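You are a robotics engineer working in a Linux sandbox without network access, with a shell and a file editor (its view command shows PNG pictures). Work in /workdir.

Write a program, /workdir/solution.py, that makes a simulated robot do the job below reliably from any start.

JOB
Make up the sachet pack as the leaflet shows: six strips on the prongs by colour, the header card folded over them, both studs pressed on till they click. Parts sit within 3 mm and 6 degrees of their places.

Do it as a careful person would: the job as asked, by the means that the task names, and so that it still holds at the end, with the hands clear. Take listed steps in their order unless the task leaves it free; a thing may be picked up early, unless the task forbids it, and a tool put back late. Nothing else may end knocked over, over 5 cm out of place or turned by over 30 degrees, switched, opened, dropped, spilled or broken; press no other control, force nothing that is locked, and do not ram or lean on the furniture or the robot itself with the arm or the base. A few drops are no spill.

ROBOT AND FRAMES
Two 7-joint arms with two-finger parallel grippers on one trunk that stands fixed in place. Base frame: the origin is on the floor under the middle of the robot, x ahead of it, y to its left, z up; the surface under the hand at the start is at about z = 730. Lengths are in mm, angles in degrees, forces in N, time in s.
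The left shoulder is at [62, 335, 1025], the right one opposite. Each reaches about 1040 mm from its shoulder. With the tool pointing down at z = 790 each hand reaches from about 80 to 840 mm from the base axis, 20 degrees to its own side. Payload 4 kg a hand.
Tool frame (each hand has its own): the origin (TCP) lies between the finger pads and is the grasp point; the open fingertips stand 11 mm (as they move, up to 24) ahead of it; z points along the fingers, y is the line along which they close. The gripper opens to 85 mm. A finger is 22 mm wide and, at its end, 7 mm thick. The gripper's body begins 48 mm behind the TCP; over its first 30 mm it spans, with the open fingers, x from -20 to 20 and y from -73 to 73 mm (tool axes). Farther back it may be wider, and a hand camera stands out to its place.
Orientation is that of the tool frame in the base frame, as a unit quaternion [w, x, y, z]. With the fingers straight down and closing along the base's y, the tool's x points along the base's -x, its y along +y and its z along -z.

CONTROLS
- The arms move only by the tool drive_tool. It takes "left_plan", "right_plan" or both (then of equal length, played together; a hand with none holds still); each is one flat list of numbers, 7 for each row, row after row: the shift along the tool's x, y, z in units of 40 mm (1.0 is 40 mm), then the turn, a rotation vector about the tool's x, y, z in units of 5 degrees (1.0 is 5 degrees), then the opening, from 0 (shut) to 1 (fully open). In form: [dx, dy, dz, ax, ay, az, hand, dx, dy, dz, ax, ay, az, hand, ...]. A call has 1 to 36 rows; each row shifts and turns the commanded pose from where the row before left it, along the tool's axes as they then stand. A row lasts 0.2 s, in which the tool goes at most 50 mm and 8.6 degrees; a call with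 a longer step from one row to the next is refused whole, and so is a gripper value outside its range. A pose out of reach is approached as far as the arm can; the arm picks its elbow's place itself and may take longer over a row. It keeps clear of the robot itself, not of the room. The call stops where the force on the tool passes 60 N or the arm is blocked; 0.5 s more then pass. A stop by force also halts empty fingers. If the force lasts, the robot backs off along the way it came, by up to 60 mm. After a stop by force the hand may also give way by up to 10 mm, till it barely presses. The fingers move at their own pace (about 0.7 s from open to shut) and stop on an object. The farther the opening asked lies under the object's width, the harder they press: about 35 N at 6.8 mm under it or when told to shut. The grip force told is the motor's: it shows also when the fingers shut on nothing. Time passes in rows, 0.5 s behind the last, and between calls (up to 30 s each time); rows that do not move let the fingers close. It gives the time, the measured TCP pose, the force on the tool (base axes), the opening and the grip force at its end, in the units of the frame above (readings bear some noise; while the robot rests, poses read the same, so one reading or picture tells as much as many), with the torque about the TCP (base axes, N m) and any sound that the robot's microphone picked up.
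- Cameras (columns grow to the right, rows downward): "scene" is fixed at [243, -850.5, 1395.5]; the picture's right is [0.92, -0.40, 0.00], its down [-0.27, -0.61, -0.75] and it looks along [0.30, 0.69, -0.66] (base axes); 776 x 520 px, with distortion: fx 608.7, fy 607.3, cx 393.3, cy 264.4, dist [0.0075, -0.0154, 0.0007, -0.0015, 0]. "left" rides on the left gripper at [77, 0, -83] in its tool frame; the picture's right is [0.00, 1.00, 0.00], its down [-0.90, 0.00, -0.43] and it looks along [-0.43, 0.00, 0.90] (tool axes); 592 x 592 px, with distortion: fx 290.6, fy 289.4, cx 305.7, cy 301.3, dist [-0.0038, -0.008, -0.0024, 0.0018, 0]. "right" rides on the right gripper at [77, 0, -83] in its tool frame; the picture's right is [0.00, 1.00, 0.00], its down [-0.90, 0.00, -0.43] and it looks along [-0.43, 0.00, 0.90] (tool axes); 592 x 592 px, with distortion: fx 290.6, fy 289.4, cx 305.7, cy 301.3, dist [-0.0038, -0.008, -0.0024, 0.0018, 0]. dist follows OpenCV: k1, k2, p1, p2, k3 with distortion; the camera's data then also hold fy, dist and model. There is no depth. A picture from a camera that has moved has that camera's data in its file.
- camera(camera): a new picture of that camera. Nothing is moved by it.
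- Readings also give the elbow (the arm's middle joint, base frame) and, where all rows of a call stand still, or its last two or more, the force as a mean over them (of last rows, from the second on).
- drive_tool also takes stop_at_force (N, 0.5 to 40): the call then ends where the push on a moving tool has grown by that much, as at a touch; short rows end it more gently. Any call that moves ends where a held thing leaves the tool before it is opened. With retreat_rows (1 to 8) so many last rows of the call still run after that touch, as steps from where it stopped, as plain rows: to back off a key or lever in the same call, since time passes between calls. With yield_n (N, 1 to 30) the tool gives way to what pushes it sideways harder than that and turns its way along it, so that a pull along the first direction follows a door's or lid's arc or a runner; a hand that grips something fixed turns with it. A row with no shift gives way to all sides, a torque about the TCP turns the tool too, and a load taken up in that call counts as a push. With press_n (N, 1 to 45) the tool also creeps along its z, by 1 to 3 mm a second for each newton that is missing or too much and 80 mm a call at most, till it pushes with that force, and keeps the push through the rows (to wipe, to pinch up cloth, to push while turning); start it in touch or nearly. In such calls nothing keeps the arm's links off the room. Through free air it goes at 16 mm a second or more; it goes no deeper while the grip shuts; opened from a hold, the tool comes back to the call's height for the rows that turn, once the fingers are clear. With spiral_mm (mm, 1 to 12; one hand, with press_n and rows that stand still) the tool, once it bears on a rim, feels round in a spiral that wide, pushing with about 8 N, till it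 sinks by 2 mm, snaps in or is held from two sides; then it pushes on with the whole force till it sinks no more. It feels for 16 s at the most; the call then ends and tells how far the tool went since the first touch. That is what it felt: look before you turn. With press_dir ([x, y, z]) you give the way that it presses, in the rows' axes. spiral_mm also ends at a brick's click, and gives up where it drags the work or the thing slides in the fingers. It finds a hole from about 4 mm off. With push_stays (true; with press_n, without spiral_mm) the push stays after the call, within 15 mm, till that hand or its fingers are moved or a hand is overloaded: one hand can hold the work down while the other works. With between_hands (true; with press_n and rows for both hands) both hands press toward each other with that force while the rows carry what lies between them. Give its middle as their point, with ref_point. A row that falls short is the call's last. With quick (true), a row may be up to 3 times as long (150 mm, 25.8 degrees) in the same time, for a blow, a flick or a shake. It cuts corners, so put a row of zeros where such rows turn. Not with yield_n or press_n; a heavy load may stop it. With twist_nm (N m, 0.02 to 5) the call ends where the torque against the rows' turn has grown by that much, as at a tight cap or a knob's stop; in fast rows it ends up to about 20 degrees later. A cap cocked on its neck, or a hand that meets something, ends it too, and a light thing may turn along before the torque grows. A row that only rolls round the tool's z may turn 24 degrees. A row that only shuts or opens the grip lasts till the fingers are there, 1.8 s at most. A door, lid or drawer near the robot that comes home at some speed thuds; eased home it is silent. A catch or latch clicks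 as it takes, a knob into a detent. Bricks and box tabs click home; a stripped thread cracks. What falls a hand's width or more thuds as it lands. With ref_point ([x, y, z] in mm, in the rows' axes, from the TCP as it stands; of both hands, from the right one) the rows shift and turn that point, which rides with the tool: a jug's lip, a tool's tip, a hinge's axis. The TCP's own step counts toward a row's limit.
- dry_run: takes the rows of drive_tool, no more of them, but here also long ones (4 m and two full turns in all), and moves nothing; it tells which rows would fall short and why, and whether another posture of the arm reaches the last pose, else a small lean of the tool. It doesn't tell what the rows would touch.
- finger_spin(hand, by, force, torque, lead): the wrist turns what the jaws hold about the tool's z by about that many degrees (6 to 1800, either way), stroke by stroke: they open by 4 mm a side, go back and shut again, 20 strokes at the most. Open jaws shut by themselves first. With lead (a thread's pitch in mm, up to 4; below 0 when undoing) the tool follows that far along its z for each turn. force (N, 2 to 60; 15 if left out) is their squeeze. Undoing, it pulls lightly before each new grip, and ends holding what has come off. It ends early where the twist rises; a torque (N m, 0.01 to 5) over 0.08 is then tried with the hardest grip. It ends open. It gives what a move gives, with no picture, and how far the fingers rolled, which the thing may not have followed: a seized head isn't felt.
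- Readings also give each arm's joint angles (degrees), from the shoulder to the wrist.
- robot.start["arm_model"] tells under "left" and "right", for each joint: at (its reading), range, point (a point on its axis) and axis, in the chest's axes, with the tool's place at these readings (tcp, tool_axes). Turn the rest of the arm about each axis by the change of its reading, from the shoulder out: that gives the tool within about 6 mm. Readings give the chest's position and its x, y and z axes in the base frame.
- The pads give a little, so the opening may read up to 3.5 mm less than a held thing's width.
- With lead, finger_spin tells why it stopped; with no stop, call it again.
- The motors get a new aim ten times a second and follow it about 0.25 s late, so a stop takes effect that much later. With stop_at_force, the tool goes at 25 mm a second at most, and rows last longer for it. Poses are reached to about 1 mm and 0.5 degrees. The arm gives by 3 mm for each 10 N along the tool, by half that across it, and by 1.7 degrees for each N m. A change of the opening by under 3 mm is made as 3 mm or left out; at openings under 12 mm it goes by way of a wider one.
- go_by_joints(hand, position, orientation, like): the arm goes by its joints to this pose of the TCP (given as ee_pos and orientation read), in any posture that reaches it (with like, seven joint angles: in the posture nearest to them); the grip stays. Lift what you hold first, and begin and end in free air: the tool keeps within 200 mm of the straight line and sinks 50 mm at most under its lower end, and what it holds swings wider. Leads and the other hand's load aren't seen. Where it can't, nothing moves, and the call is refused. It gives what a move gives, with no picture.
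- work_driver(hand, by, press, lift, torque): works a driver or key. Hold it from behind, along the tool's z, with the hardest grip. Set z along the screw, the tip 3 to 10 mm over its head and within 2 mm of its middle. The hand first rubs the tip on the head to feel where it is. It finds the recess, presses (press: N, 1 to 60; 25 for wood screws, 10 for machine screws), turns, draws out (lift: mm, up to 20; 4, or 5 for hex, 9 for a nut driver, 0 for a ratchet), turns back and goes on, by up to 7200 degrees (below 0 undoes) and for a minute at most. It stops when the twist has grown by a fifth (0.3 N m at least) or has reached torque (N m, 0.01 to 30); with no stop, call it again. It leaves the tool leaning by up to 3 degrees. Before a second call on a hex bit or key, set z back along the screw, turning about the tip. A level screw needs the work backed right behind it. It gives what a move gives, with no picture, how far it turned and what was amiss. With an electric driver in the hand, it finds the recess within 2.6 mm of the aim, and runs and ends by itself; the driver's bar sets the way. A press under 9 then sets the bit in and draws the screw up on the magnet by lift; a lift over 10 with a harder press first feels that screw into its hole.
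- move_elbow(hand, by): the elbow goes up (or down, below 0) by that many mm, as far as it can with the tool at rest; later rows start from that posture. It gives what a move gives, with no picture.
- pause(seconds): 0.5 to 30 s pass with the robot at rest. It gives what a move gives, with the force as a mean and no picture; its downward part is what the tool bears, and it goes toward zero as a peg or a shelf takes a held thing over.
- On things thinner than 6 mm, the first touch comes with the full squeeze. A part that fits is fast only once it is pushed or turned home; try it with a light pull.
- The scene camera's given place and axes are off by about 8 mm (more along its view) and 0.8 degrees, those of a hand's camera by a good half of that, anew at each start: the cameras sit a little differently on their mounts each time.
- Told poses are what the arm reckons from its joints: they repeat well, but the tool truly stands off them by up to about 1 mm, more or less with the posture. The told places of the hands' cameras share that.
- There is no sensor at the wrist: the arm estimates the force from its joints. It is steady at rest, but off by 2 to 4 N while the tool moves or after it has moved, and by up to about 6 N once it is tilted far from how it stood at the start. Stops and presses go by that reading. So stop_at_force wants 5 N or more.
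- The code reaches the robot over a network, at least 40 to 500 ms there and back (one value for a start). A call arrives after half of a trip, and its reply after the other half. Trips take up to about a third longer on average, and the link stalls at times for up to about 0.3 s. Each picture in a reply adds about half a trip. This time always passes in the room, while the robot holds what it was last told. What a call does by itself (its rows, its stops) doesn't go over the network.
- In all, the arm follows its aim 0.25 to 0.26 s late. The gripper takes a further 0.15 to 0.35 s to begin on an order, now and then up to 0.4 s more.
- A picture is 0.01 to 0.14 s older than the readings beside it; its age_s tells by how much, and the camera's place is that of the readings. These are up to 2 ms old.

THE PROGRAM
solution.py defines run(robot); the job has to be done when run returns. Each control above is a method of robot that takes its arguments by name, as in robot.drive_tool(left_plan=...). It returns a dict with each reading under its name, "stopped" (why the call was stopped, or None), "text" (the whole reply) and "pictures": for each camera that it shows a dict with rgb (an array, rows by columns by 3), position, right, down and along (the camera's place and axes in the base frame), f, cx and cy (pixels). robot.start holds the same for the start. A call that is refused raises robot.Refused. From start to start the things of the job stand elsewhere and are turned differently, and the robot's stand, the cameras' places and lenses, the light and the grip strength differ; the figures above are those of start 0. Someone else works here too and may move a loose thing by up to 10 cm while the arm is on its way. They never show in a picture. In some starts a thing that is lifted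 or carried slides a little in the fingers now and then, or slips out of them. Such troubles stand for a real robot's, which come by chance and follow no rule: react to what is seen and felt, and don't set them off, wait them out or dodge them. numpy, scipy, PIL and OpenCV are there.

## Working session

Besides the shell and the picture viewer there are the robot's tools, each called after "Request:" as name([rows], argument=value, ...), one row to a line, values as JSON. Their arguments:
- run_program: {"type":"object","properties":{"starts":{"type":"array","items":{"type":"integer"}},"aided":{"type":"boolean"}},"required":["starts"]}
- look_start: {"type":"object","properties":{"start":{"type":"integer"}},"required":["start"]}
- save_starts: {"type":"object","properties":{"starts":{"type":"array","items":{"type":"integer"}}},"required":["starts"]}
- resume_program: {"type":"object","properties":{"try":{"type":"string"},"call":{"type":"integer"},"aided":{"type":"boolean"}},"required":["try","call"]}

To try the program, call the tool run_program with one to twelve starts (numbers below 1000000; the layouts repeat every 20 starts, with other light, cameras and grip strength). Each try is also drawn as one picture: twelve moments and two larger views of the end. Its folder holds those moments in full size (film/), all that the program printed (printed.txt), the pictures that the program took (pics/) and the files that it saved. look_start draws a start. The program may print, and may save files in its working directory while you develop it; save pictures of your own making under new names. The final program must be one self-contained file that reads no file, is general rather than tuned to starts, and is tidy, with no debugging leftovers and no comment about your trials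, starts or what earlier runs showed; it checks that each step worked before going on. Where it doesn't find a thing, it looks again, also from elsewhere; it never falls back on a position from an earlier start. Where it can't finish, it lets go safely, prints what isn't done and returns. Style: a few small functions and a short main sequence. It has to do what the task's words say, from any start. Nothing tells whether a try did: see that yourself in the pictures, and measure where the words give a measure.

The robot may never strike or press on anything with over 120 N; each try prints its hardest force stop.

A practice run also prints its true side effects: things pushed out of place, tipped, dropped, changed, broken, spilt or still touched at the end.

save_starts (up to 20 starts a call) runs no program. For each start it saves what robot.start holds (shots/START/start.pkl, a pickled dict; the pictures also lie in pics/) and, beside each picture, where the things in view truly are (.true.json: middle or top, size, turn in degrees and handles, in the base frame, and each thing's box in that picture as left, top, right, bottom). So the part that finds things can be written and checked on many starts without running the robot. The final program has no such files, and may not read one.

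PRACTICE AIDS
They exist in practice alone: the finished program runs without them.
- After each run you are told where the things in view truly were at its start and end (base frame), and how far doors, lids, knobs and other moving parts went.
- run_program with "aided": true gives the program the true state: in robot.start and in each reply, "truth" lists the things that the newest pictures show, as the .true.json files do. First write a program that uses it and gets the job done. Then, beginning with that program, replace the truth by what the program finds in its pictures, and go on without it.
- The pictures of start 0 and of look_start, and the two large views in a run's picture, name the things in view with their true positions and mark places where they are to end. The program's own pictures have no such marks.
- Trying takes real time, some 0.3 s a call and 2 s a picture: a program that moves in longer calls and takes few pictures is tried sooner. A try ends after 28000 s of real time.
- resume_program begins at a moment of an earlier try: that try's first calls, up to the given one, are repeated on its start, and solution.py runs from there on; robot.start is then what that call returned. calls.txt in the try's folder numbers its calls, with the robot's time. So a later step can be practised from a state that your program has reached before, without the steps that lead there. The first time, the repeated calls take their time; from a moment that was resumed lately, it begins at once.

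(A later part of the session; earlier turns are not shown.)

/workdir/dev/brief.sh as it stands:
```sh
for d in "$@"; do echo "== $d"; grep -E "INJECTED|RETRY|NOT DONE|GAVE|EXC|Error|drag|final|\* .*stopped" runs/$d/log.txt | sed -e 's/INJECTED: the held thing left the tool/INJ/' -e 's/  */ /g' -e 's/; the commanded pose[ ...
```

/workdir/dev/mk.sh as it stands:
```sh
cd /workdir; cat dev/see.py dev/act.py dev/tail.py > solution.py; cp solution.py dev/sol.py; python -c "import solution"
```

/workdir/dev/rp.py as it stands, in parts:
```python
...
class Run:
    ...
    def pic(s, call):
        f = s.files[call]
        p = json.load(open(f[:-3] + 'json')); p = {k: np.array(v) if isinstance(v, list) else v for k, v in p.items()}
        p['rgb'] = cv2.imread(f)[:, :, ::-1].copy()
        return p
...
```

```bash
cd /workdir; cat dev/rp.py dev/calls.py; sh dev/brief.sh 017_start0 017_start3 017_start4 017_start9 | cut -c1-200 | head -120
```

```text
"""Replay helpers: pictures of a run by call number."""
import sys, glob, json, pickle, re, numpy as np, cv2
sys.path.insert(0, '/workdir/dev')
import sol
from sol import *
from dbg import top, sheet
class Run:
    def __init__(s, name):
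        s.dir = name if '/' in name else '/workdir/runs/' + name
        s.calls = pickle.load(open(s.dir + '/calls.pkl', 'rb'))
        s.log = open(s.dir + '/log.txt').read().split('\n')
        s.cams = [i + 1 for i, c in enumerate(s.calls) if c['name'] == 'camera']
        files = sorted(f for f in glob.glob(s.dir + '/pics/*.png') if '/000_' not in f)
        s.files = dict(zip(s.cams, files[-len(s.cams):]))
        l = [l for l in s.log if ' calibrate ' in l]
        s.mount = s.vecs(l[-1])[0] if l else pose()
    @staticmethod
    def vecs(l): return [np.array(v.split(), float) for v in re.findall(r'\[([-\d. e+]+)\]', l)]
    def card(s, call):
        l = [l for l in s.log if (' calibrate ' in l or ' follow ' in l or ' card ' in l[:12]) and int(l.split()[0]) <= call]
        return s.vecs(l[-1])[-1]
    def at(s, word): return [int(l.split()[0]) for l in s.log if word in l]
    def pic(s, call):
        f = s.files[call]
        p = json.load(open(f[:-3] + 'json')); p = {k: np.array(v) if isinstance(v, list) else v for k, v in p.items()}
        p['rgb'] = cv2.imread(f)[:, :, ::-1].copy()
        return p
    def view(s, call): return View(s.pic(call), s.mount)
    def truth(s, call, pat=''): return [t for t in s.calls[call - 1].get('truth', []) if pat in t['name']]
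import pickle,sys,numpy as np
C=pickle.load(open(sys.argv[1]+'/calls.pkl','rb'))
a,b=int(sys.argv[2]),int(sys.argv[3]); pat=sys.argv[4] if len(sys.argv)>4 else None
for i in range(a,min(b,len(C))+1):
    c=C[i-1]; kw=c['kw']
    side='left' if 'left_plan' in kw else 'right'
    o=[i,c['name'],{k:(len(v)//7 if k.endswith('plan') else v) for k,v in kw.items() if k!='press_dir'}]
    if side+'_ee_pos' in c: o+=[c['time'],c[side+'_ee_pos'],'f',c[side+'_force'],'op',c[side+'_opening'],c['stopped'],[x for x in c['text'].split('\n') if not x.startswith(('left_','right_','time','chest','left joints','right joints'))]]
    print(*o)
    if pat and c['name']=='camera':
        for t in c.get('truth',[]):
            if pat in t['name'] and 'sachet of' not in t['name']: print('        ',t['name'],t['centre'],t.get('yaw'),t.get('tilt'),t.get('now'))
== 017_start0
97 * ['heard: thud'] INJ [485.5, -541.0, 915.2]
119 RETRY a turmeric strip was not found
139 RETRY a turmeric strip was not found
159 RETRY a turmeric strip was not found
179 RETRY a turmeric strip was not found
199 RETRY a turmeric strip was not found
219 RETRY a turmeric strip was not found
240 RETRY a turmeric strip was not found
260 RETRY a turmeric strip was not found
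280 RETRY a turmeric strip was not found
283 NOT DONE a turmeric strip was not found
== 017_start3
65 * [] stopped in row 6 : touch [447.3, -255.3, 781.5]
106 * ['heard: thud'] INJ [447.0, -254.1, 805.2]
107 * [] stopped in row 7 : touch [447.3, -253.4, 783.6]
118 * [] stopped in row 2 : touch [431.2, -230.2, 792.9]
122 drag [-37.35 -11.29 25.7 -2.5 -0.11 0.23] [array([-67.33, -9.98, 25.64, -2.5 , -0.11, 0.23])]
123 RETRY the fingers did not get the strip
133 * [] stopped in row 3 : touch [429.4, -228.9, 782.6]
137 * [] stopped in row 9 : touch [440.2, -227.2, 779.7]
137 drag [-36.1 0.52 24.7 0.48 0. -0.11] [array([-66.1 , 0.27, 24.7 , 0.48, 0. , -0.11])]
138 RETRY the fingers did not get the strip
148 * [] stopped in row 2 : touch [424.9, -228.1, 781.6]
152 * [] stopped in row 9 : touch [435.5, -227.7, 778.0]
152 drag [-40.8 -0. 23. 0.13 0.23 -0.23] [array([-70.8 , -0.07, 23.12, 0.13, 0.23, -0.23])]
153 RETRY the fingers did not get the strip
163 * [] stopped in row 3 : touch [423.9, -227.5, 780.3]
167 * [] stopped in row 9 : touch [435.5, -227.5, 777.9]
167 drag [-40.8 0.2 22.9 0.25 -0.11 0. ] [array([-70.8 , 0.07, 22.84, 0.25, -0.11, 0. ])]
168 RETRY the fingers did not get the strip
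178 * [] stopped in row 3 : touch [424.6, -228.1, 780.0]
182 * [] stopped in row 9 : touch [434.4, -228.6, 777.4]
182 drag [-41.9 -0.91 22.4 0.36 0.23 0.23] [array([-71.9 , -1.1 , 22.52, 0.36, 0.23, 0.23])]
183 RETRY the fingers did not get the strip
193 * [] stopped in row 3 : touch [423.3, -228.5, 780.2]
197 * [] stopped in row 9 : touch [433.4, -227.3, 777.2]
197 drag [-42.9 0.39 22.2 0.25 0.23 -0.11] [array([-72.9 , 0.26, 22.32, 0.25, 0.23, -0.11])]
198 RETRY the fingers did not get the strip
208 * [] stopped in row 3 : touch [421.5, -227.1, 780.2]
212 * [] stopped in row 9 : touch [432.1, -227.3, 776.6]
212 drag [-44.2 0.38 21.6 0.25 0. -0.34] [array([-74.2 , 0.25, 21.6 , 0.25, 0. , -0.34])]
213 RETRY the fingers did not get the strip
223 * [] stopped in row 3 : touch [420.5, -227.6, 779.8]
227 * [] stopped in row 9 : touch [429.9, -227.8, 776.3]
227 drag [-46.4 -0.13 21.3 0.13 0.11 -0.34] [array([-76.4 , -0.2 , 21.36, 0.13, 0.11, -0.34])]
228 RETRY the fingers did not get the strip
238 * [] stopped in row 3 : touch [420.7, -228.7, 780.1]
242 * [] stopped in row 9 : touch [430.1, -227.3, 776.1]
242 drag [-46.2 0.37 21.1 0.13 -0.34 0. ] [array([-76.2 , 0.3 , 20.92, 0.13, -0.34, 0. ])]
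243 RETRY the fingers did not get the strip
246 NOT DONE the fingers did not get the strip
== 017_start4
38 * ['heard: thud'] INJ [412.7, -153.7, 854.6]
50 * [] stopped in row 3 : touch [426.9, -180.6, 779.9]
54 * [] stopped in row 9 : touch [438.2, -179.4, 778.1]
54 drag [-37.21 -0.33 23.1 0.17 0. -0.11] [array([-67.21, -0.42, 23.1 , 0.17, 0. , -0.11])]
55 RETRY the fingers did not get the strip
65 * [] stopped in row 3 : touch [427.3, -179.8, 779.6]
69 * [] stopped in row 9 : touch [436.8, -178.8, 777.5]
69 drag [-38.61 0.27 22.5 -0.18 0.34 0.11] [array([-68.61, 0.36, 22.68, -0.18, 0.34, 0.11])]
70 RETRY the fingers did not get the strip
80 * [] stopped in row 3 : touch [428.5, -179.3, 779.8]
84 * [] stopped in row 9 : touch [437.3, -179.1, 778.1]
84 drag [-38.11 -0.03 23.1 -0.18 -0.11 0. ] [array([-68.11, 0.06, 23.04, -0.18, -0.11, -0. ])]
85 RETRY the fingers did not get the strip
95 * [] stopped in row 3 : touch [427.6, -177.7, 779.9]
99 * [] stopped in row 9 : touch [438.1, -178.8, 778.4]
99 drag [-37.31 0.27 23.4 0.17 -0.23 -0.12] [array([-67.31, 0.18, 23.28, 0.17, -0.23, -0.12])]
100 RETRY the fingers did not get the strip
110 * [] stopped in row 3 : touch [426.6, -179.4, 779.5]
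114 * [] stopped in row 9 : touch [436.9, -179.3, 777.9]
114 drag [-38.51 -0.23 22.9 0.17 0.23 0.23] [array([-68.51, -0.32, 23.02, 0.17, 0.23, 0.23])]
115 RETRY the fingers did not get the strip
125 * [] stopped in row 3 : touch [427.6, -179.5, 780.0]
129 * [] stopped in row 9 : touch [437.9, -178.8, 778.2]
129 drag [-37.51 0.27 23.2 -0.06 0.11 -0.34] [array([-67.51, 0.3 , 23.26, -0.06, 0.11, -0.34])]
130 RETRY the fingers did not get the strip
141 * [] stopped in row 3 : touch [427.2, -178.0, 780.0]
145 * [] stopped in row 9 : touch [438.1, -179.2, 778.2]
145 drag [-37.31 -0.13 23.2 0.17 0.12 -0.23] [array([-67.31, -0.22, 23.26, 0.17, 0.12, -0.23])]
146 RETRY the fingers did not get the strip
156 * [] stopped in row 3 : touch [427.1, -178.6, 779.5]
160 * [] stopped in row 9 : touch [437.9, -177.9, 778.2]
160 drag [-37.51 1.17 23.2 0.05 0.11 0.23] [array([-67.51, 1.14, 23.26, 0.05, 0.11, 0.23])]
161 RETRY the fingers did not get the strip
171 * [] stopped in row 3 : touch [427.9, -177.7, 779.8]
175 * [] stopped in row 9 : touch [439.0, -177.5, 778.8]
175 drag [-36.4 1.56 23.8 0.17 -0.34 0.11] [array([-66.4 , 1.48, 23.62, 0.17, -0.34, 0.11])]
176 RETRY the fingers did not get the strip
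179 NOT DONE the fingers did not get the strip
== 017_start9
59 * ['heard: thud'] INJ [393.7, -255.3, 870.9]
82 RETRY a pepper strip was not found
102 RETRY a pepper strip was not found
122 RETRY a pepper strip was not found
142 RETRY a pepper strip was not found
163 RETRY a pepper strip was not found
183 RETRY a pepper strip was not found
203 RETRY a pepper strip was not found
223 RETRY a pepper strip was not found
243 RETRY a pepper strip was not found
246 NOT DONE a pepper strip was not found
```

```bash
cd /workdir; cat dev/dbg.py; cat > /tmp/a.py <<'E'
import sys; sys.path.insert(0,'/workdir/dev')
from rp import *
ims=[]
for name,call in (('017_start0',97),('017_start9',59),('017_start4',38),('017_start3',106)):
    r=Run(name)
    cs=[c for c in r.cams if c>call][:3]
    for c in cs:
        ims.append(cv2.resize(r.pic(c)['rgb'],(444,444)))
im=np.vstack([np.hstack(ims[i:i+3]) for i in range(0,12,3)])
cv2.imwrite('v/a.png',im[:,:,::-1])
E
python /tmp/a.py
```

```text
from see import *
from vis import load
np.set_printoptions(precision=2,suppress=True,linewidth=200)
def top(view,pose,x0,x1,y0,y1,s=10,shape=None,mix=None,grid=0,gain=1):
    xs=np.arange(x0,x1,1/s); ys=np.arange(y0,y1,1/s)
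    X=np.stack([*np.meshgrid(xs,ys,indexing='ij'),np.zeros((len(xs),len(ys)))],-1)
    c=view.colours(at(pose,X))
    if mix is None: im=np.clip((c-8)*gain,0,255).astype(np.uint8)[:,:,::-1].copy()
    else:
        v=c@mix/c.mean(2); im=cv2.cvtColor(np.clip((v-np.median(v))*70+128,0,255).astype(np.uint8),cv2.COLOR_GRAY2BGR)
    if grid:
        for x in range(int(np.ceil(x0/grid))*grid,int(x1),grid):
            r=int((x-x0)*s); im[r,::4]=(255,255,0); cv2.putText(im,str(x),(0,r),0,0.4,(255,255,0),1)
        for y in range(int(np.ceil(y0/grid))*grid,int(y1),grid):
            k=int((y-y0)*s); im[::4,k]=(255,255,0); cv2.putText(im,str(y),(k,12),0,0.4,(255,255,0),1)
    if shape is not None:
        for p in shape: cv2.circle(im,(int(round((p[1]-y0)*s)),int(round((p[0]-x0)*s))),1,(255,0,255),-1)
    return im
def sheet(name,ims,cols,labels=None):
    H=max(i.shape[0] for i in ims); W=max(i.shape[1] for i in ims)
    ims=[np.pad(i,((0,H-i.shape[0]+2),(0,W-i.shape[1]+2),(0,0))) for i in ims]
    if labels:
        for i,l in zip(ims,labels): cv2.putText(i,str(l),(3,H-6),0,0.5,(0,255,255),1)
    while len(ims)%cols: ims.append(np.zeros_like(ims[0]))
    cv2.imwrite(name,np.vstack([np.hstack(ims[i:i+cols]) for i in range(0,len(ims),cols)]))
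def truth(d,name):
    return [t for t in d['truth'] if t['name']==name]
```

View /workdir/v/a.png

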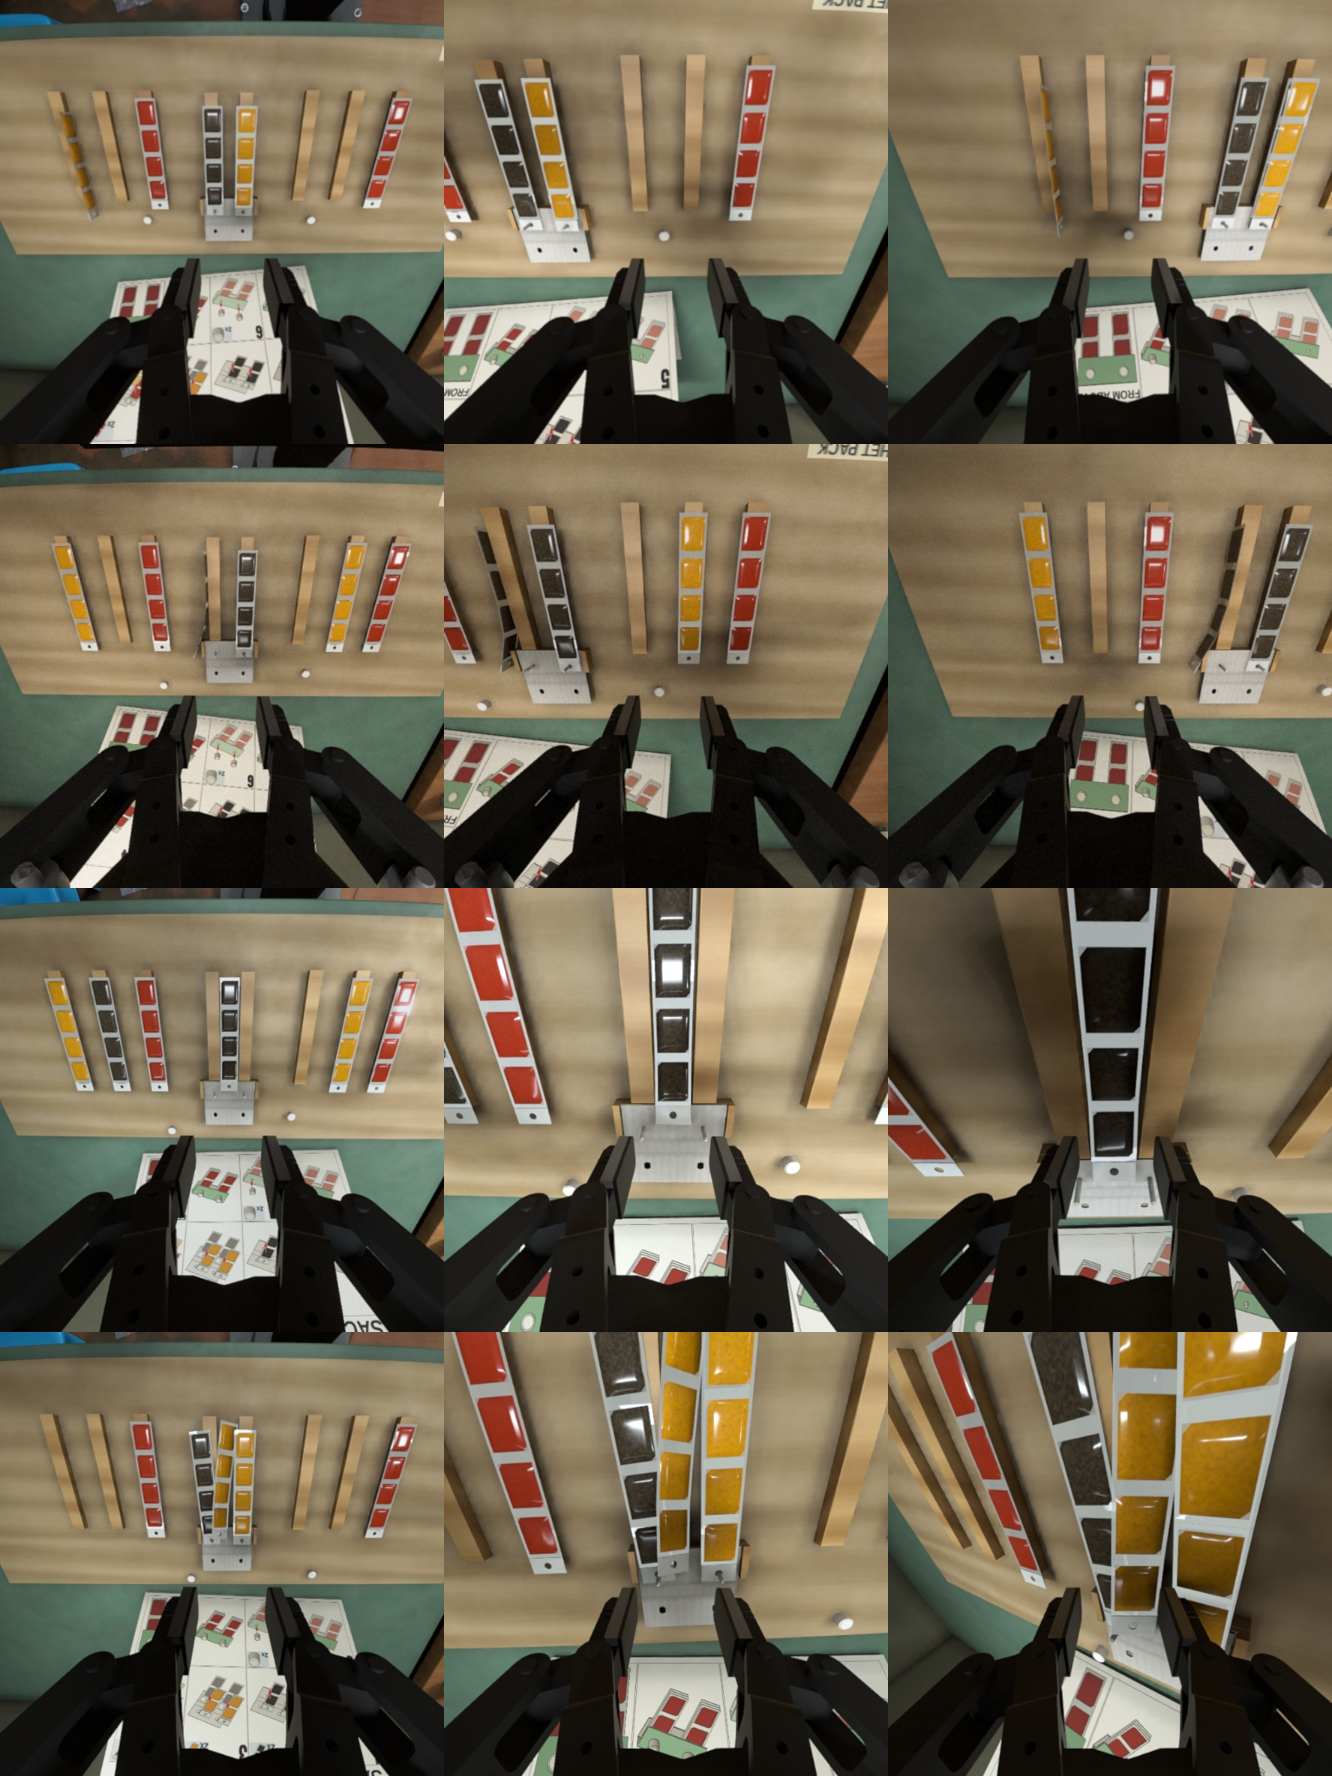

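```bash
cd /workdir; for d in runs/01[1-7]_*; do n=$(grep -c "left the tool" $d/log.txt 2>/dev/null); i=$(grep -c INJECTED $d/log.txt 2>/dev/null); echo $d drops $n injected $i; done; grep -H "left the tool" runs/01[1-7]_*/log.txt | grep -v INJECTED | cut -c1-260
```

```text
runs/011_start0 drops injected
runs/012_start12 drops injected
runs/012_start3 drops injected
runs/012_start4 drops injected
runs/012_start9 drops injected
runs/013_start21 drops 1 injected 0
runs/014_start21 drops 0 injected 0
runs/014_start22 drops 0 injected 0
runs/015_start25 drops 0 injected 0
runs/015_start28 drops 1 injected 0
runs/015_start31 drops 0 injected 0
runs/015_start37 drops 0 injected 0
runs/015_start38 drops 0 injected 0
runs/015_start42 drops 2 injected 0
runs/016_start0 drops 11 injected 11
runs/016_start3 drops 7 injected 7
runs/016_start4 drops 12 injected 12
runs/016_start9 drops 8 injected 8
runs/017_start0 drops 1 injected 1
runs/017_start3 drops 1 injected 1
runs/017_start4 drops 1 injected 1
runs/017_start9 drops 1 injected 1
runs/013_start21/log.txt:52    * [] stopped in row 4 (right hand): the held thing left the tool; the commanded pose is now the measured one
runs/015_start28/log.txt:122    * ['heard: thud'] stopped in row 5 (right hand): the held thing left the tool; the commanded pose is now the measured one
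runs/015_start42/log.txt:57    * ['heard: thud'] stopped in row 6 (right hand): the held thing left the tool; the commanded pose is now the measured one
runs/015_start42/log.txt:113    * [] stopped in row 4 (right hand): the held thing left the tool; the commanded pose is now the measured one
```

```bash
cd /workdir; python dev/calls.py runs/013_start21 48 53 | cut -c1-260; echo; python dev/calls.py runs/015_start28 118 123| cut -c1-260; echo; python dev/calls.py runs/015_start42 53 58| cut -c1-260;echo;  python dev/calls.py runs/015_start42 109 114| cut -c1-260; grep -n "def pick_strip" -A45 dev/act_v1.py
```

```text
48 drive_tool {'right_plan': 3, 'stop_at_force': 8} 87.3 [435.6, -422.6, 774.4] f [-0.3, 1.8, 0.8] op 42.5 None []
49 drive_tool {'right_plan': 1} 88.7 [435.4, -422.6, 774.4] f [-0.4, 1.7, 0.8] op 31.4 None []
50 drive_tool {'right_plan': 1} 90.2 [435.5, -422.6, 774.5] f [-0.3, 1.7, 0.9] op 30.0 None []
51 camera {'camera': 'right'}
52 drive_tool {'right_plan': 6} 92.1 [435.4, -421.9, 862.4] f [0.6, 0.2, -0.1] op 26.6 stopped in row 4 (right hand): the held thing left the tool; the commanded pose is now the measured one ['stopped in row 4 (right hand): the held thing left the tool; the co

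118 drive_tool {'right_plan': 1} 148.8 [436.5, 29.9, 774.2] f [-0.3, -0.4, -0.6] op 31.6 None []
119 drive_tool {'right_plan': 1} 150.0 [436.5, 29.9, 774.2] f [-0.2, -0.4, -0.6] op 30.0 None []
120 camera {'camera': 'right'}
121 drive_tool {'right_plan': 6} 152.1 [435.3, 30.1, 915.6] f [2.1, 0.6, 0.1] op 30.0 None []
122 drive_tool {'right_plan': 10} 153.3 [409.2, -67.3, 915.8] f [1.4, -1.3, 1.5] op 26.9 stopped in row 5 (right hand): the held thing left the tool; the commanded pose is now the measured one ['heard: thud', 'stopped in row 5 (right hand): the held thing left
123 drive_tool {'right_plan': 1} 154.5 [409.5, -67.6, 915.9] f [0.7, -0.4, 0.2] op 41.7 None []

53 drive_tool {'right_plan': 3, 'stop_at_force': 8} 89.5 [436.4, -423.6, 773.6] f [-1.7, -1.2, -2.0] op 42.0 None []
54 drive_tool {'right_plan': 1} 90.8 [436.4, -423.7, 773.8] f [-1.7, -1.2, -1.8] op 31.9 None []
55 drive_tool {'right_plan': 1} 92.1 [436.4, -423.7, 773.8] f [-1.6, -1.2, -1.9] op 29.9 None []
56 camera {'camera': 'right'}
57 drive_tool {'right_plan': 6} 94.4 [436.4, -424.0, 913.5] f [0.2, -1.8, -0.6] op 26.8 stopped in row 6 (right hand): the held thing left the tool; the commanded pose is now the measured one ['heard: thud', 'stopped in row 6 (right hand): the held thing left 
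58 drive_tool {'right_plan': 1} 95.7 [436.3, -423.9, 913.5] f [0.1, -1.7, -0.4] op 42.0 None []

109 drive_tool {'right_plan': 1} 170.2 [436.6, -491.2, 773.8] f [0.7, -2.2, -1.6] op 32.3 None []
110 drive_tool {'right_plan': 1} 171.5 [436.6, -491.2, 773.8] f [0.7, -2.2, -1.6] op 29.9 None []
111 camera {'camera': 'right'}
112 drive_tool {'right_plan': 6} 173.8 [436.4, -492.2, 915.0] f [0.3, -0.5, -1.7] op 29.9 None []
113 drive_tool {'right_plan': 10} 175.2 [415.7, -410.6, 915.0] f [-1.3, 0.1, -0.2] op 27.5 stopped in row 4 (right hand): the held thing left the tool; the commanded pose is now the measured one ['stopped in row 4 (right hand): the held thing left the tool; th
114 drive_tool {'right_plan': 1} 176.7 [415.9, -410.6, 915.2] f [-0.9, -1.6, -0.5] op 42.5 None []
245:def pick_strip(job, strip, colour):
246-    """Takes the strip by the edges of its first sachet. Gives its pose in the hand and the camera's bias."""
247-    hand = job.right
248-    hand.travel(join(pose(*strip[:4]), pose(-10, 0, 86)), CARD_Z + CLEAR, opening=42)
249-    for lift, size in (16, 25), (0, 8):
250-        view = job.look()
251-        found = strips_in(view, strip, (size, size), (-5, 0, 5), colour)
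252-        expect(found, 'the strip is no longer where it was')
253-        strip = settled(view, found[0])
254-        LOG('strip', within(job.card, strip))
255-        goal = join(strip, STRIP_GRIP)
256-        goal[2] = max(goal[2], CARD_Z + BOARD + 24.5) + lift
257-        expect(hand.feel(goal, step=8) < 2.5, 'something is in the way of the fingers')
258-    hand.grip(32)
259-    hand.grip(27)
260-    view = job.look()
261-    seen = fit(view, STRIP, strip, STRIP_PLAY)
262-    expect(holds_strip(hand) and match(view, STRIP, seen) > 0.7, 'the fingers did not get the strip')
263-    strip = settled(view, seen)
264-    LOG('held', within(hand.now(), strip), within(seen, strip))
265-    return within(hand.now(), strip), within(seen, strip)
266-
267-
268-def holds_strip(hand):
269-    return 28.6 < hand.read('opening') < 34
270-
271-
272-def held_strip(job, held, bias):
273-    """The strip's pose in the hand as it is seen now."""
274-    view, hand = job.look(), job.right.now()
275-    for guess in [join(hand, held)] + search(view, STRIP, join(hand, held), (15, 5), (-5, 0, 5))[:2]:
276-        seen = fit(view, STRIP, guess, pose(4, 1, 4, 3, 8, 3))
277-        LOG('  in hand', within(hand, join(seen, bias)), match(view, STRIP, seen))
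278-        if match(view, STRIP, seen) > 0.62:
279-            return within(hand, join(seen, bias))
280-    raise Miss('the strip has shifted in the fingers')
281-
282-
283-def carry_strip(job, held, spot):
284-    """Lifts the strip clear and lays its tail down toward the spot."""
285-    hand, goal = job.right, join(spot, inverse(held))
286-    lifted = hand.now()
287-    lifted[2] = CARD_Z + 160
288-    ways = ([lifted], [np.r_[at(goal, (-72, 0, 0))[:2], lifted[2], goal[3:]]],
289-            [join(goal, pose(x, 0, z)) for x, z in ((-72, 113), (-33, 82), (-12, 50), (0, 28))])
290-    for way, step in zip(ways, (25, 25, 15)):
```

```bash
cd /workdir; sed -i 's/^INJECT = .*/INJECT = dict(strip=0, stud=0)/' dev/tail.py; sh dev/mk.sh
```

```text
(no output)
```

Request:
run_program(starts=[42,28,21,50], aided=false)

```text
start 42: the program ran to its end; ended at 501 s after 319 calls; force stops 0; side effects: none; picture: runs/018_start42/film.png
truly, at the start (base frame, mm): pepper strip middle [450.0, -105.0, 754.0], turned -90.0 degrees; pepper strip middle [450.0, -423.0, 754.0], turned -90.0 degrees; turmeric strip middle [450.0, -37.0, 754.0], turned -90.0 degrees; turmeric strip middle [450.0, -491.0, 754.0], turned -90.0 degrees; chilli strip middle [450.0, 31.0, 754.0], turned -90.0 degrees; chilli strip middle [450.0, -355.0, 754.0], turned -90.0 degrees; fastener stud middle [547.0, -106.0, 746.0], turned -56.0 degrees; fastener stud middle [528.0, -307.0, 746.0], turned 30.0 degrees; header card middle [476.0, -230.0, 764.0], turned -90.0 degrees; second sachet of the other chilli strip middle [402.0, -355.0, 754.0], turned to 0.0 degrees (shut -60.0, open 60.0); header card front middle [526.0, -230.0, 755.0], turned to -0.0 degrees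 (shut 90.0, open 0.0); header card spine middle [501.0, -230.0, 755.0], turned to -0.0 degrees (shut 90.0, open 0.0); second sachet of the other pepper strip middle [402.0, -423.0, 754.0], turned to 0.0 degrees (shut -60.0, open 60.0); third sachet of the other chilli strip middle [362.0, -355.0, 754.0], turned to -0.0 degrees (shut -60.0, open 60.0); third sachet of the other pepper strip middle [362.0, -423.0, 754.0], turned to -0.0 degrees (shut -60.0, open 60.0); second sachet of the other turmeric strip middle [402.0, -491.0, 754.0], turned to 0.0 degrees (shut -60.0, open 60.0)
truly, at the end (base frame, mm): pepper strip middle [462.0, -204.0, 757.0], turned -90.0 degrees; pepper strip middle [462.0, -252.0, 757.0], turned -97.0 degrees; turmeric strip middle [461.0, -204.0, 761.0], turned -90.0 degrees; turmeric strip middle [461.0, -256.0, 762.0], turned -90.0 degrees; chilli strip middle [462.0, -204.0, 765.0], turned -90.0 degrees; chilli strip middle [461.0, -259.0, 766.0], turned -83.0 degrees; fastener stud middle [480.0, -204.0, 776.0], turned -55.0 degrees; fastener stud middle [480.0, -256.0, 776.0], turned 31.0 degrees; header card front middle [478.0, -230.0, 769.0], turned to 95.0 degrees (shut 90.0, open 0.0); second sachet of the other chilli strip middle [413.0, -265.0, 765.0], turned to 0.0 degrees (shut -60.0, open 60.0); second sachet of the first chilli strip middle [413.0, -204.0, 765.0], turned to 0.0 degrees (shut -60.0, open 60.0); second sachet of the other turmeric strip middle [413.0, -256.0, 762.0], turned to 0.0 degrees (shut -60.0, open 60.0); third sachet of the other chilli strip middle [373.0, -270.0, 764.0], turned to -0.0 degrees (shut -60.0, open 60.0); second sachet of the first turmeric strip middle [412.0, -203.0, 761.0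], turned to 0.0 degrees (shut -60.0, open 60.0); second sachet of the other pepper strip middle [414.0, -246.0, 757.0], turned to 0.0 degrees (shut -60.0, open 60.0); third sachet of the first chilli strip middle [373.0, -204.0, 765.0], turned to -0.0 degrees (shut -60.0, open 60.0)
truly, parts that move: second sachet of the other chilli strip turns from -60 (shut) to 60 (open) degrees: 0 at the start, -0.1 to 57.7 on the way, 0 at the end; header card front turns from 90 (shut) to 0 (open) degrees: -0 at the start, -0 to 100 on the way, 95 at the end; header card spine turns from 90 (shut) to 0 (open) degrees: -0 at the start, -0.1 to 97.6 on the way, 83.9 at the end; second sachet of the other pepper strip turns from -60 (shut) to 60 (open) degrees: 0 at the start, -1 to 58 on the way, 0 at the end; third sachet of the other chilli strip turns from -60 (shut) to 60 (open) degrees: -0 at the start, -0 to 16.2 on the way, -0 at the end; third sachet of the other pepper strip turns from -60 (shut) to 60 (open) degrees: -0 at the start, -9.8 to 16.2 on the way, -0 at the end; second sachet of the other turmeric strip turns from -60 (shut) to 60 (open) degrees: 0 at the start, -28.8 to 59 on the way, 0 at the end; kitchen scale tare button slides from 0 (shut) to 2 (open) mm: -0 at the start, -0 to -0 on the way, -0 at the end
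retries 6 injected 0

start 28: the program ran to its end; ended at 291 s after 225 calls; force stops 0; side effects: none; picture: runs/018_start28/film.png
truly, at the start (base frame, mm): pepper strip middle [450.0, -105.0, 754.0], turned -90.0 degrees; pepper strip middle [450.0, -423.0, 754.0], turned -90.0 degrees; turmeric strip middle [450.0, -37.0, 754.0], turned -90.0 degrees; turmeric strip middle [450.0, -491.0, 754.0], turned -90.0 degrees; chilli strip middle [450.0, 31.0, 754.0], turned -90.0 degrees; chilli strip middle [450.0, -355.0, 754.0], turned -90.0 degrees; fastener stud middle [559.0, -94.0, 746.0], turned 178.0 degrees; fastener stud middle [577.0, -368.0, 746.0], turned 5.0 degrees; header card middle [476.0, -230.0, 764.0], turned -90.0 degrees; header card spine middle [501.0, -230.0, 755.0], turned to -0.0 degrees (shut 90.0, open 0.0); header card front middle [526.0, -230.0, 755.0], turned to -0.0 degrees (shut 90.0, open 0.0); sachet pack work board middle [405.0, -230.0, 744.0], turned -90.0 degrees; second sachet of the other chilli strip middle [402.0, -355.0, 754.0], turned to 0.0 degrees (shut -60.0, open 60.0); third sachet of the other chilli strip middle [362.0, -355.0, 754.0], turned to -0.0 degrees (shut -60.0, open 60.0); second sachet of the first chilli strip middle [402.0, 31.0, 754.0], turned to 0.0 degrees (shut -60.0, open 60.0); second sachet of the first pepper strip middle [402.0, -105.0, 754.0], turned to 0.0 degrees (shut -60.0, open 60.0)
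truly, at the end (base frame, mm): pepper strip middle [461.0, -203.0, 757.0], turned -90.0 degrees; pepper strip middle [461.0, -255.0, 757.0], turned -90.0 degrees; turmeric strip middle [461.0, -203.0, 761.0], turned -90.0 degrees; turmeric strip middle [461.0, -255.0, 761.0], turned -90.0 degrees; chilli strip middle [462.0, -204.0, 765.0], turned -90.0 degrees; chilli strip middle [461.0, -256.0, 765.0], turned -90.0 degrees; fastener stud middle [480.0, -204.0, 776.0], turned 178.0 degrees; fastener stud middle [480.0, -256.0, 776.0], turned 6.0 degrees; second sachet of the other chilli strip middle [413.0, -256.0, 765.0], turned to 0.0 degrees (shut -60.0, open 60.0); header card front middle [477.0, -230.0, 769.0], turned to 92.0 degrees (shut 90.0, open 0.0); second sachet of the first chilli strip middle [413.0, -204.0, 765.0], turned to 0.0 degrees (shut -60.0, open 60.0); second sachet of the other turmeric strip middle [413.0, -255.0, 761.0], turned to 0.0 degrees (shut -60.0, open 60.0); third sachet of the other chilli strip middle [373.0, -256.0, 765.0], turned to -0.0 degrees (shut -60.0, open 60.0); second sachet of the first turmeric strip middle [413.0, -203.0, 761.0], turned to 0.0 degrees (shut -60.0, open 60.0); second sachet of the other pepper strip middle [413.0, -256.0, 757.0], turned to 0.0 degrees (shut -60.0, open 60.0); third sachet of the first chilli strip middle [373.0, -204.0, 765.0], turned to -0.0 degrees (shut -60.0, open 60.0)
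truly, parts that move: header card spine turns from 90 (shut) to 0 (open) degrees: -0 at the start, -0 to 97.5 on the way, 87 at the end; header card front turns from 90 (shut) to 0 (open) degrees: -0 at the start, -0 to 103.3 on the way, 92 at the end; second sachet of the other chilli strip turns from -60 (shut) to 60 (open) degrees: 0 at the start, -0.6 to 57.3 on the way, 0 at the end; third sachet of the other chilli strip turns from -60 (shut) to 60 (open) degrees: -0 at the start, -9.6 to 16.1 on the way, -0 at the end; second sachet of the first chilli strip turns from -60 (shut) to 60 (open) degrees: 0 at the start, -6.5 to 59.1 on the way, 0 at the end; second sachet of the first pepper strip turns from -60 (shut) to 60 (open) degrees: 0 at the start, -2.3 to 59 on the way, 0 at the end; kitchen scale tare button slides from 0 (shut) to 2 (open) mm: -0 at the start, -0 to -0 on the way, -0 at the end; third sachet of the first pepper strip turns from -60 (shut) to 60 (open) degrees: -0 at the start, -10 to 16.7 on the way, -0 at the end
retries 0 injected 0

start 21: the program ran to its end; ended at 446 s after 281 calls; force stops 0; side effects: none; picture: runs/018_start21/film.png
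truly, at the start (base frame, mm): pepper strip middle [450.0, -105.0, 754.0], turned -90.0 degrees; pepper strip middle [450.0, -423.0, 754.0], turned -90.0 degrees; turmeric strip middle [450.0, -37.0, 754.0], turned -90.0 degrees; turmeric strip middle [450.0, -491.0, 754.0], turned -90.0 degrees; chilli strip middle [450.0, 31.0, 754.0], turned -90.0 degrees; chilli strip middle [450.0, -355.0, 754.0], turned -90.0 degrees; fastener stud middle [545.0, -147.0, 746.0], turned 171.0 degrees; fastener stud middle [542.0, -300.0, 746.0], turned -173.0 degrees; header card middle [476.0, -230.0, 764.0], turned -90.0 degrees; header card front middle [526.0, -230.0, 755.0], turned to -0.0 degrees (shut 90.0, open 0.0); header card spine middle [501.0, -230.0, 755.0], turned to -0.0 degrees (shut 90.0, open 0.0); second sachet of the other chilli strip middle [402.0, -355.0, 754.0], turned to 0.0 degrees (shut -60.0, open 60.0); sachet pack leaflet middle [734.0, -289.0, 863.0], turned -96.0 degrees; second sachet of the other pepper strip middle [402.0, -423.0, 754.0], turned to 0.0 degrees (shut -60.0, open 60.0); third sachet of the other chilli strip middle [362.0, -355.0, 754.0], turned to -0.0 degrees (shut -60.0, open 60.0); third sachet of the other pepper strip middle [362.0, -423.0, 754.0], turned to -0.0 degrees (shut -60.0, open 60.0)
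truly, at the end (base frame, mm): pepper strip middle [461.0, -204.0, 757.0], turned -90.0 degrees; pepper strip middle [461.0, -256.0, 757.0], turned -90.0 degrees; turmeric strip middle [461.0, -203.0, 761.0], turned -89.0 degrees; turmeric strip middle [461.0, -256.0, 761.0], turned -89.0 degrees; chilli strip middle [461.0, -204.0, 765.0], turned -89.0 degrees; chilli strip middle [461.0, -256.0, 765.0], turned -90.0 degrees; fastener stud middle [480.0, -204.0, 776.0], turned 169.0 degrees; fastener stud middle [480.0, -256.0, 776.0], turned -172.0 degrees; second sachet of the other chilli strip middle [413.0, -256.0, 765.0], turned to 0.0 degrees (shut -60.0, open 60.0); header card front middle [477.0, -230.0, 769.0], turned to 93.4 degrees (shut 90.0, open 0.0); second sachet of the first chilli strip middle [413.0, -204.0, 765.0], turned to 0.0 degrees (shut -60.0, open 60.0); second sachet of the other turmeric strip middle [413.0, -256.0, 761.0], turned to 0.0 degrees (shut -60.0, open 60.0); third sachet of the other chilli strip middle [373.0, -257.0, 765.0], turned to -0.0 degrees (shut -60.0, open 60.0); second sachet of the first turmeric strip middle [413.0, -203.0, 761.0], turned to 0.0 degrees (shut -60.0, open 60.0); second sachet of the other pepper strip middle [413.0, -256.0, 757.0], turned to 0.0 degrees (shut -60.0, open 60.0); third sachet of the first chilli strip middle [373.0, -205.0, 765.0], turned to -0.0 degrees (shut -60.0, open 60.0)
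truly, parts that move: header card front turns from 90 (shut) to 0 (open) degrees: -0 at the start, -0 to 100.5 on the way, 93.4 at the end; header card spine turns from 90 (shut) to 0 (open) degrees: -0 at the start, -0 to 98.5 on the way, 85.7 at the end; second sachet of the other chilli strip turns from -60 (shut) to 60 (open) degrees: 0 at the start, -0.4 to 57.3 on the way, 0 at the end; second sachet of the other pepper strip turns from -60 (shut) to 60 (open) degrees: 0 at the start, 0 to 57.8 on the way, 0 at the end; third sachet of the other chilli strip turns from -60 (shut) to 60 (open) degrees: -0 at the start, -9.9 to 16.1 on the way, -0 at the end; third sachet of the other pepper strip turns from -60 (shut) to 60 (open) degrees: -0 at the start, -9.7 to 16.1 on the way, -0 at the end; kitchen scale tare button slides from 0 (shut) to 2 (open) mm: -0 at the start, -0 to -0 on the way, -0 at the end; second sachet of the first pepper strip turns from -60 (shut) to 60 (open) degrees: 0 at the start, -1.8 to 57.8 on the way, 0 at the end
retries 3 injected 0

start 50: the program ran to its end; ended at 321 s after 229 calls; force stops 0; side effects: none; picture: runs/018_start50/film.png
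truly, at the start (base frame, mm): pepper strip middle [450.0, -155.0, 754.0], turned -90.0 degrees; pepper strip middle [450.0, -473.0, 754.0], turned -90.0 degrees; turmeric strip middle [450.0, -87.0, 754.0], turned -90.0 degrees; turmeric strip middle [450.0, -541.0, 754.0], turned -90.0 degrees; chilli strip middle [450.0, -19.0, 754.0], turned -90.0 degrees; chilli strip middle [450.0, -405.0, 754.0], turned -90.0 degrees; fastener stud middle [530.0, -180.0, 746.0], turned -90.0 degrees; fastener stud middle [554.0, -407.0, 746.0], turned -61.0 degrees; second sachet of the first chilli strip middle [402.0, -19.0, 754.0], turned to 0.0 degrees (shut -60.0, open 60.0); third sachet of the first chilli strip middle [362.0, -19.0, 754.0], turned to -0.0 degrees (shut -60.0, open 60.0); second sachet of the first turmeric strip middle [402.0, -87.0, 754.0], turned to 0.0 degrees (shut -60.0, open 60.0); last sachet of the first chilli strip middle [322.0, -19.0, 754.0], turned to 0.0 degrees (shut -60.0, open 60.0); third sachet of the first turmeric strip middle [362.0, -87.0, 754.0], turned to -0.0 degrees (shut -60.0, open 60.0); second sachet of the other chilli strip middle [402.0, -405.0, 754.0], turned to 0.0 degrees (shut -60.0, open 60.0); second sachet of the other pepper strip middle [402.0, -473.0, 754.0], turned to 0.0 degrees (shut -60.0, open 60.0); last sachet of the first turmeric strip middle [322.0, -87.0, 754.0], turned to 0.0 degrees (shut -60.0, open 60.0)
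truly, at the end (base frame, mm): pepper strip middle [461.0, -254.0, 757.0], turned -90.0 degrees; pepper strip middle [460.0, -305.0, 757.0], turned -90.0 degrees; turmeric strip middle [461.0, -253.0, 761.0], turned -90.0 degrees; chilli strip middle [461.0, -254.0, 765.0], turned -90.0 degrees; chilli strip middle [461.0, -305.0, 765.0], turned -90.0 degrees; fastener stud middle [480.0, -254.0, 776.0], turned -90.0 degrees; fastener stud middle [480.0, -306.0, 776.0], turned -60.0 degrees; second sachet of the first chilli strip middle [413.0, -254.0, 765.0], turned to 0.0 degrees (shut -60.0, open 60.0); header card front middle [476.0, -280.0, 769.0], turned to 87.9 degrees (shut 90.0, open 0.0); second sachet of the first turmeric strip middle [413.0, -253.0, 761.0], turned to 0.0 degrees (shut -60.0, open 60.0); second sachet of the other chilli strip middle [413.0, -305.0, 765.0], turned to 0.0 degrees (shut -60.0, open 60.0); third sachet of the first chilli strip middle [373.0, -254.0, 765.0], turned to -0.0 degrees (shut -60.0, open 60.0); second sachet of the first pepper strip middle [412.0, -254.0, 757.0], turned to 0.0 degrees (shut -60.0, open 60.0); third sachet of the first turmeric strip middle [373.0, -253.0, 761.0], turned to -0.0 degrees (shut -60.0, open 60.0); second sachet of the other turmeric strip middle [412.0, -306.0, 761.0], turned to 0.0 degrees (shut -60.0, open 60.0); header card middle [476.0, -280.0, 764.0], turned -90.0 degrees
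truly, parts that move: second sachet of the first chilli strip turns from -60 (shut) to 60 (open) degrees: 0 at the start, -6.6 to 59.2 on the way, 0 at the end; third sachet of the first chilli strip turns from -60 (shut) to 60 (open) degrees: -0 at the start, -9.8 to 16.8 on the way, -0 at the end; second sachet of the first turmeric strip turns from -60 (shut) to 60 (open) degrees: 0 at the start, -6.3 to 59.1 on the way, 0 at the end; last sachet of the first chilli strip turns from -60 (shut) to 60 (open) degrees: 0 at the start, 0 to 3.5 on the way, 3.3 at the end; third sachet of the first turmeric strip turns from -60 (shut) to 60 (open) degrees: -0 at the start, -9.7 to 16.7 on the way, -0 at the end; second sachet of the other chilli strip turns from -60 (shut) to 60 (open) degrees: 0 at the start, -0.4 to 57.4 on the way, 0 at the end; second sachet of the other pepper strip turns from -60 (shut) to 60 (open) degrees: 0 at the start, -0.2 to 59.2 on the way, 0 at the end; last sachet of the first turmeric strip turns from -60 (shut) to 60 (open) degrees: 0 at the start, 0 to 3.4 on the way, 0 at the end
retries 0 injected 0
```

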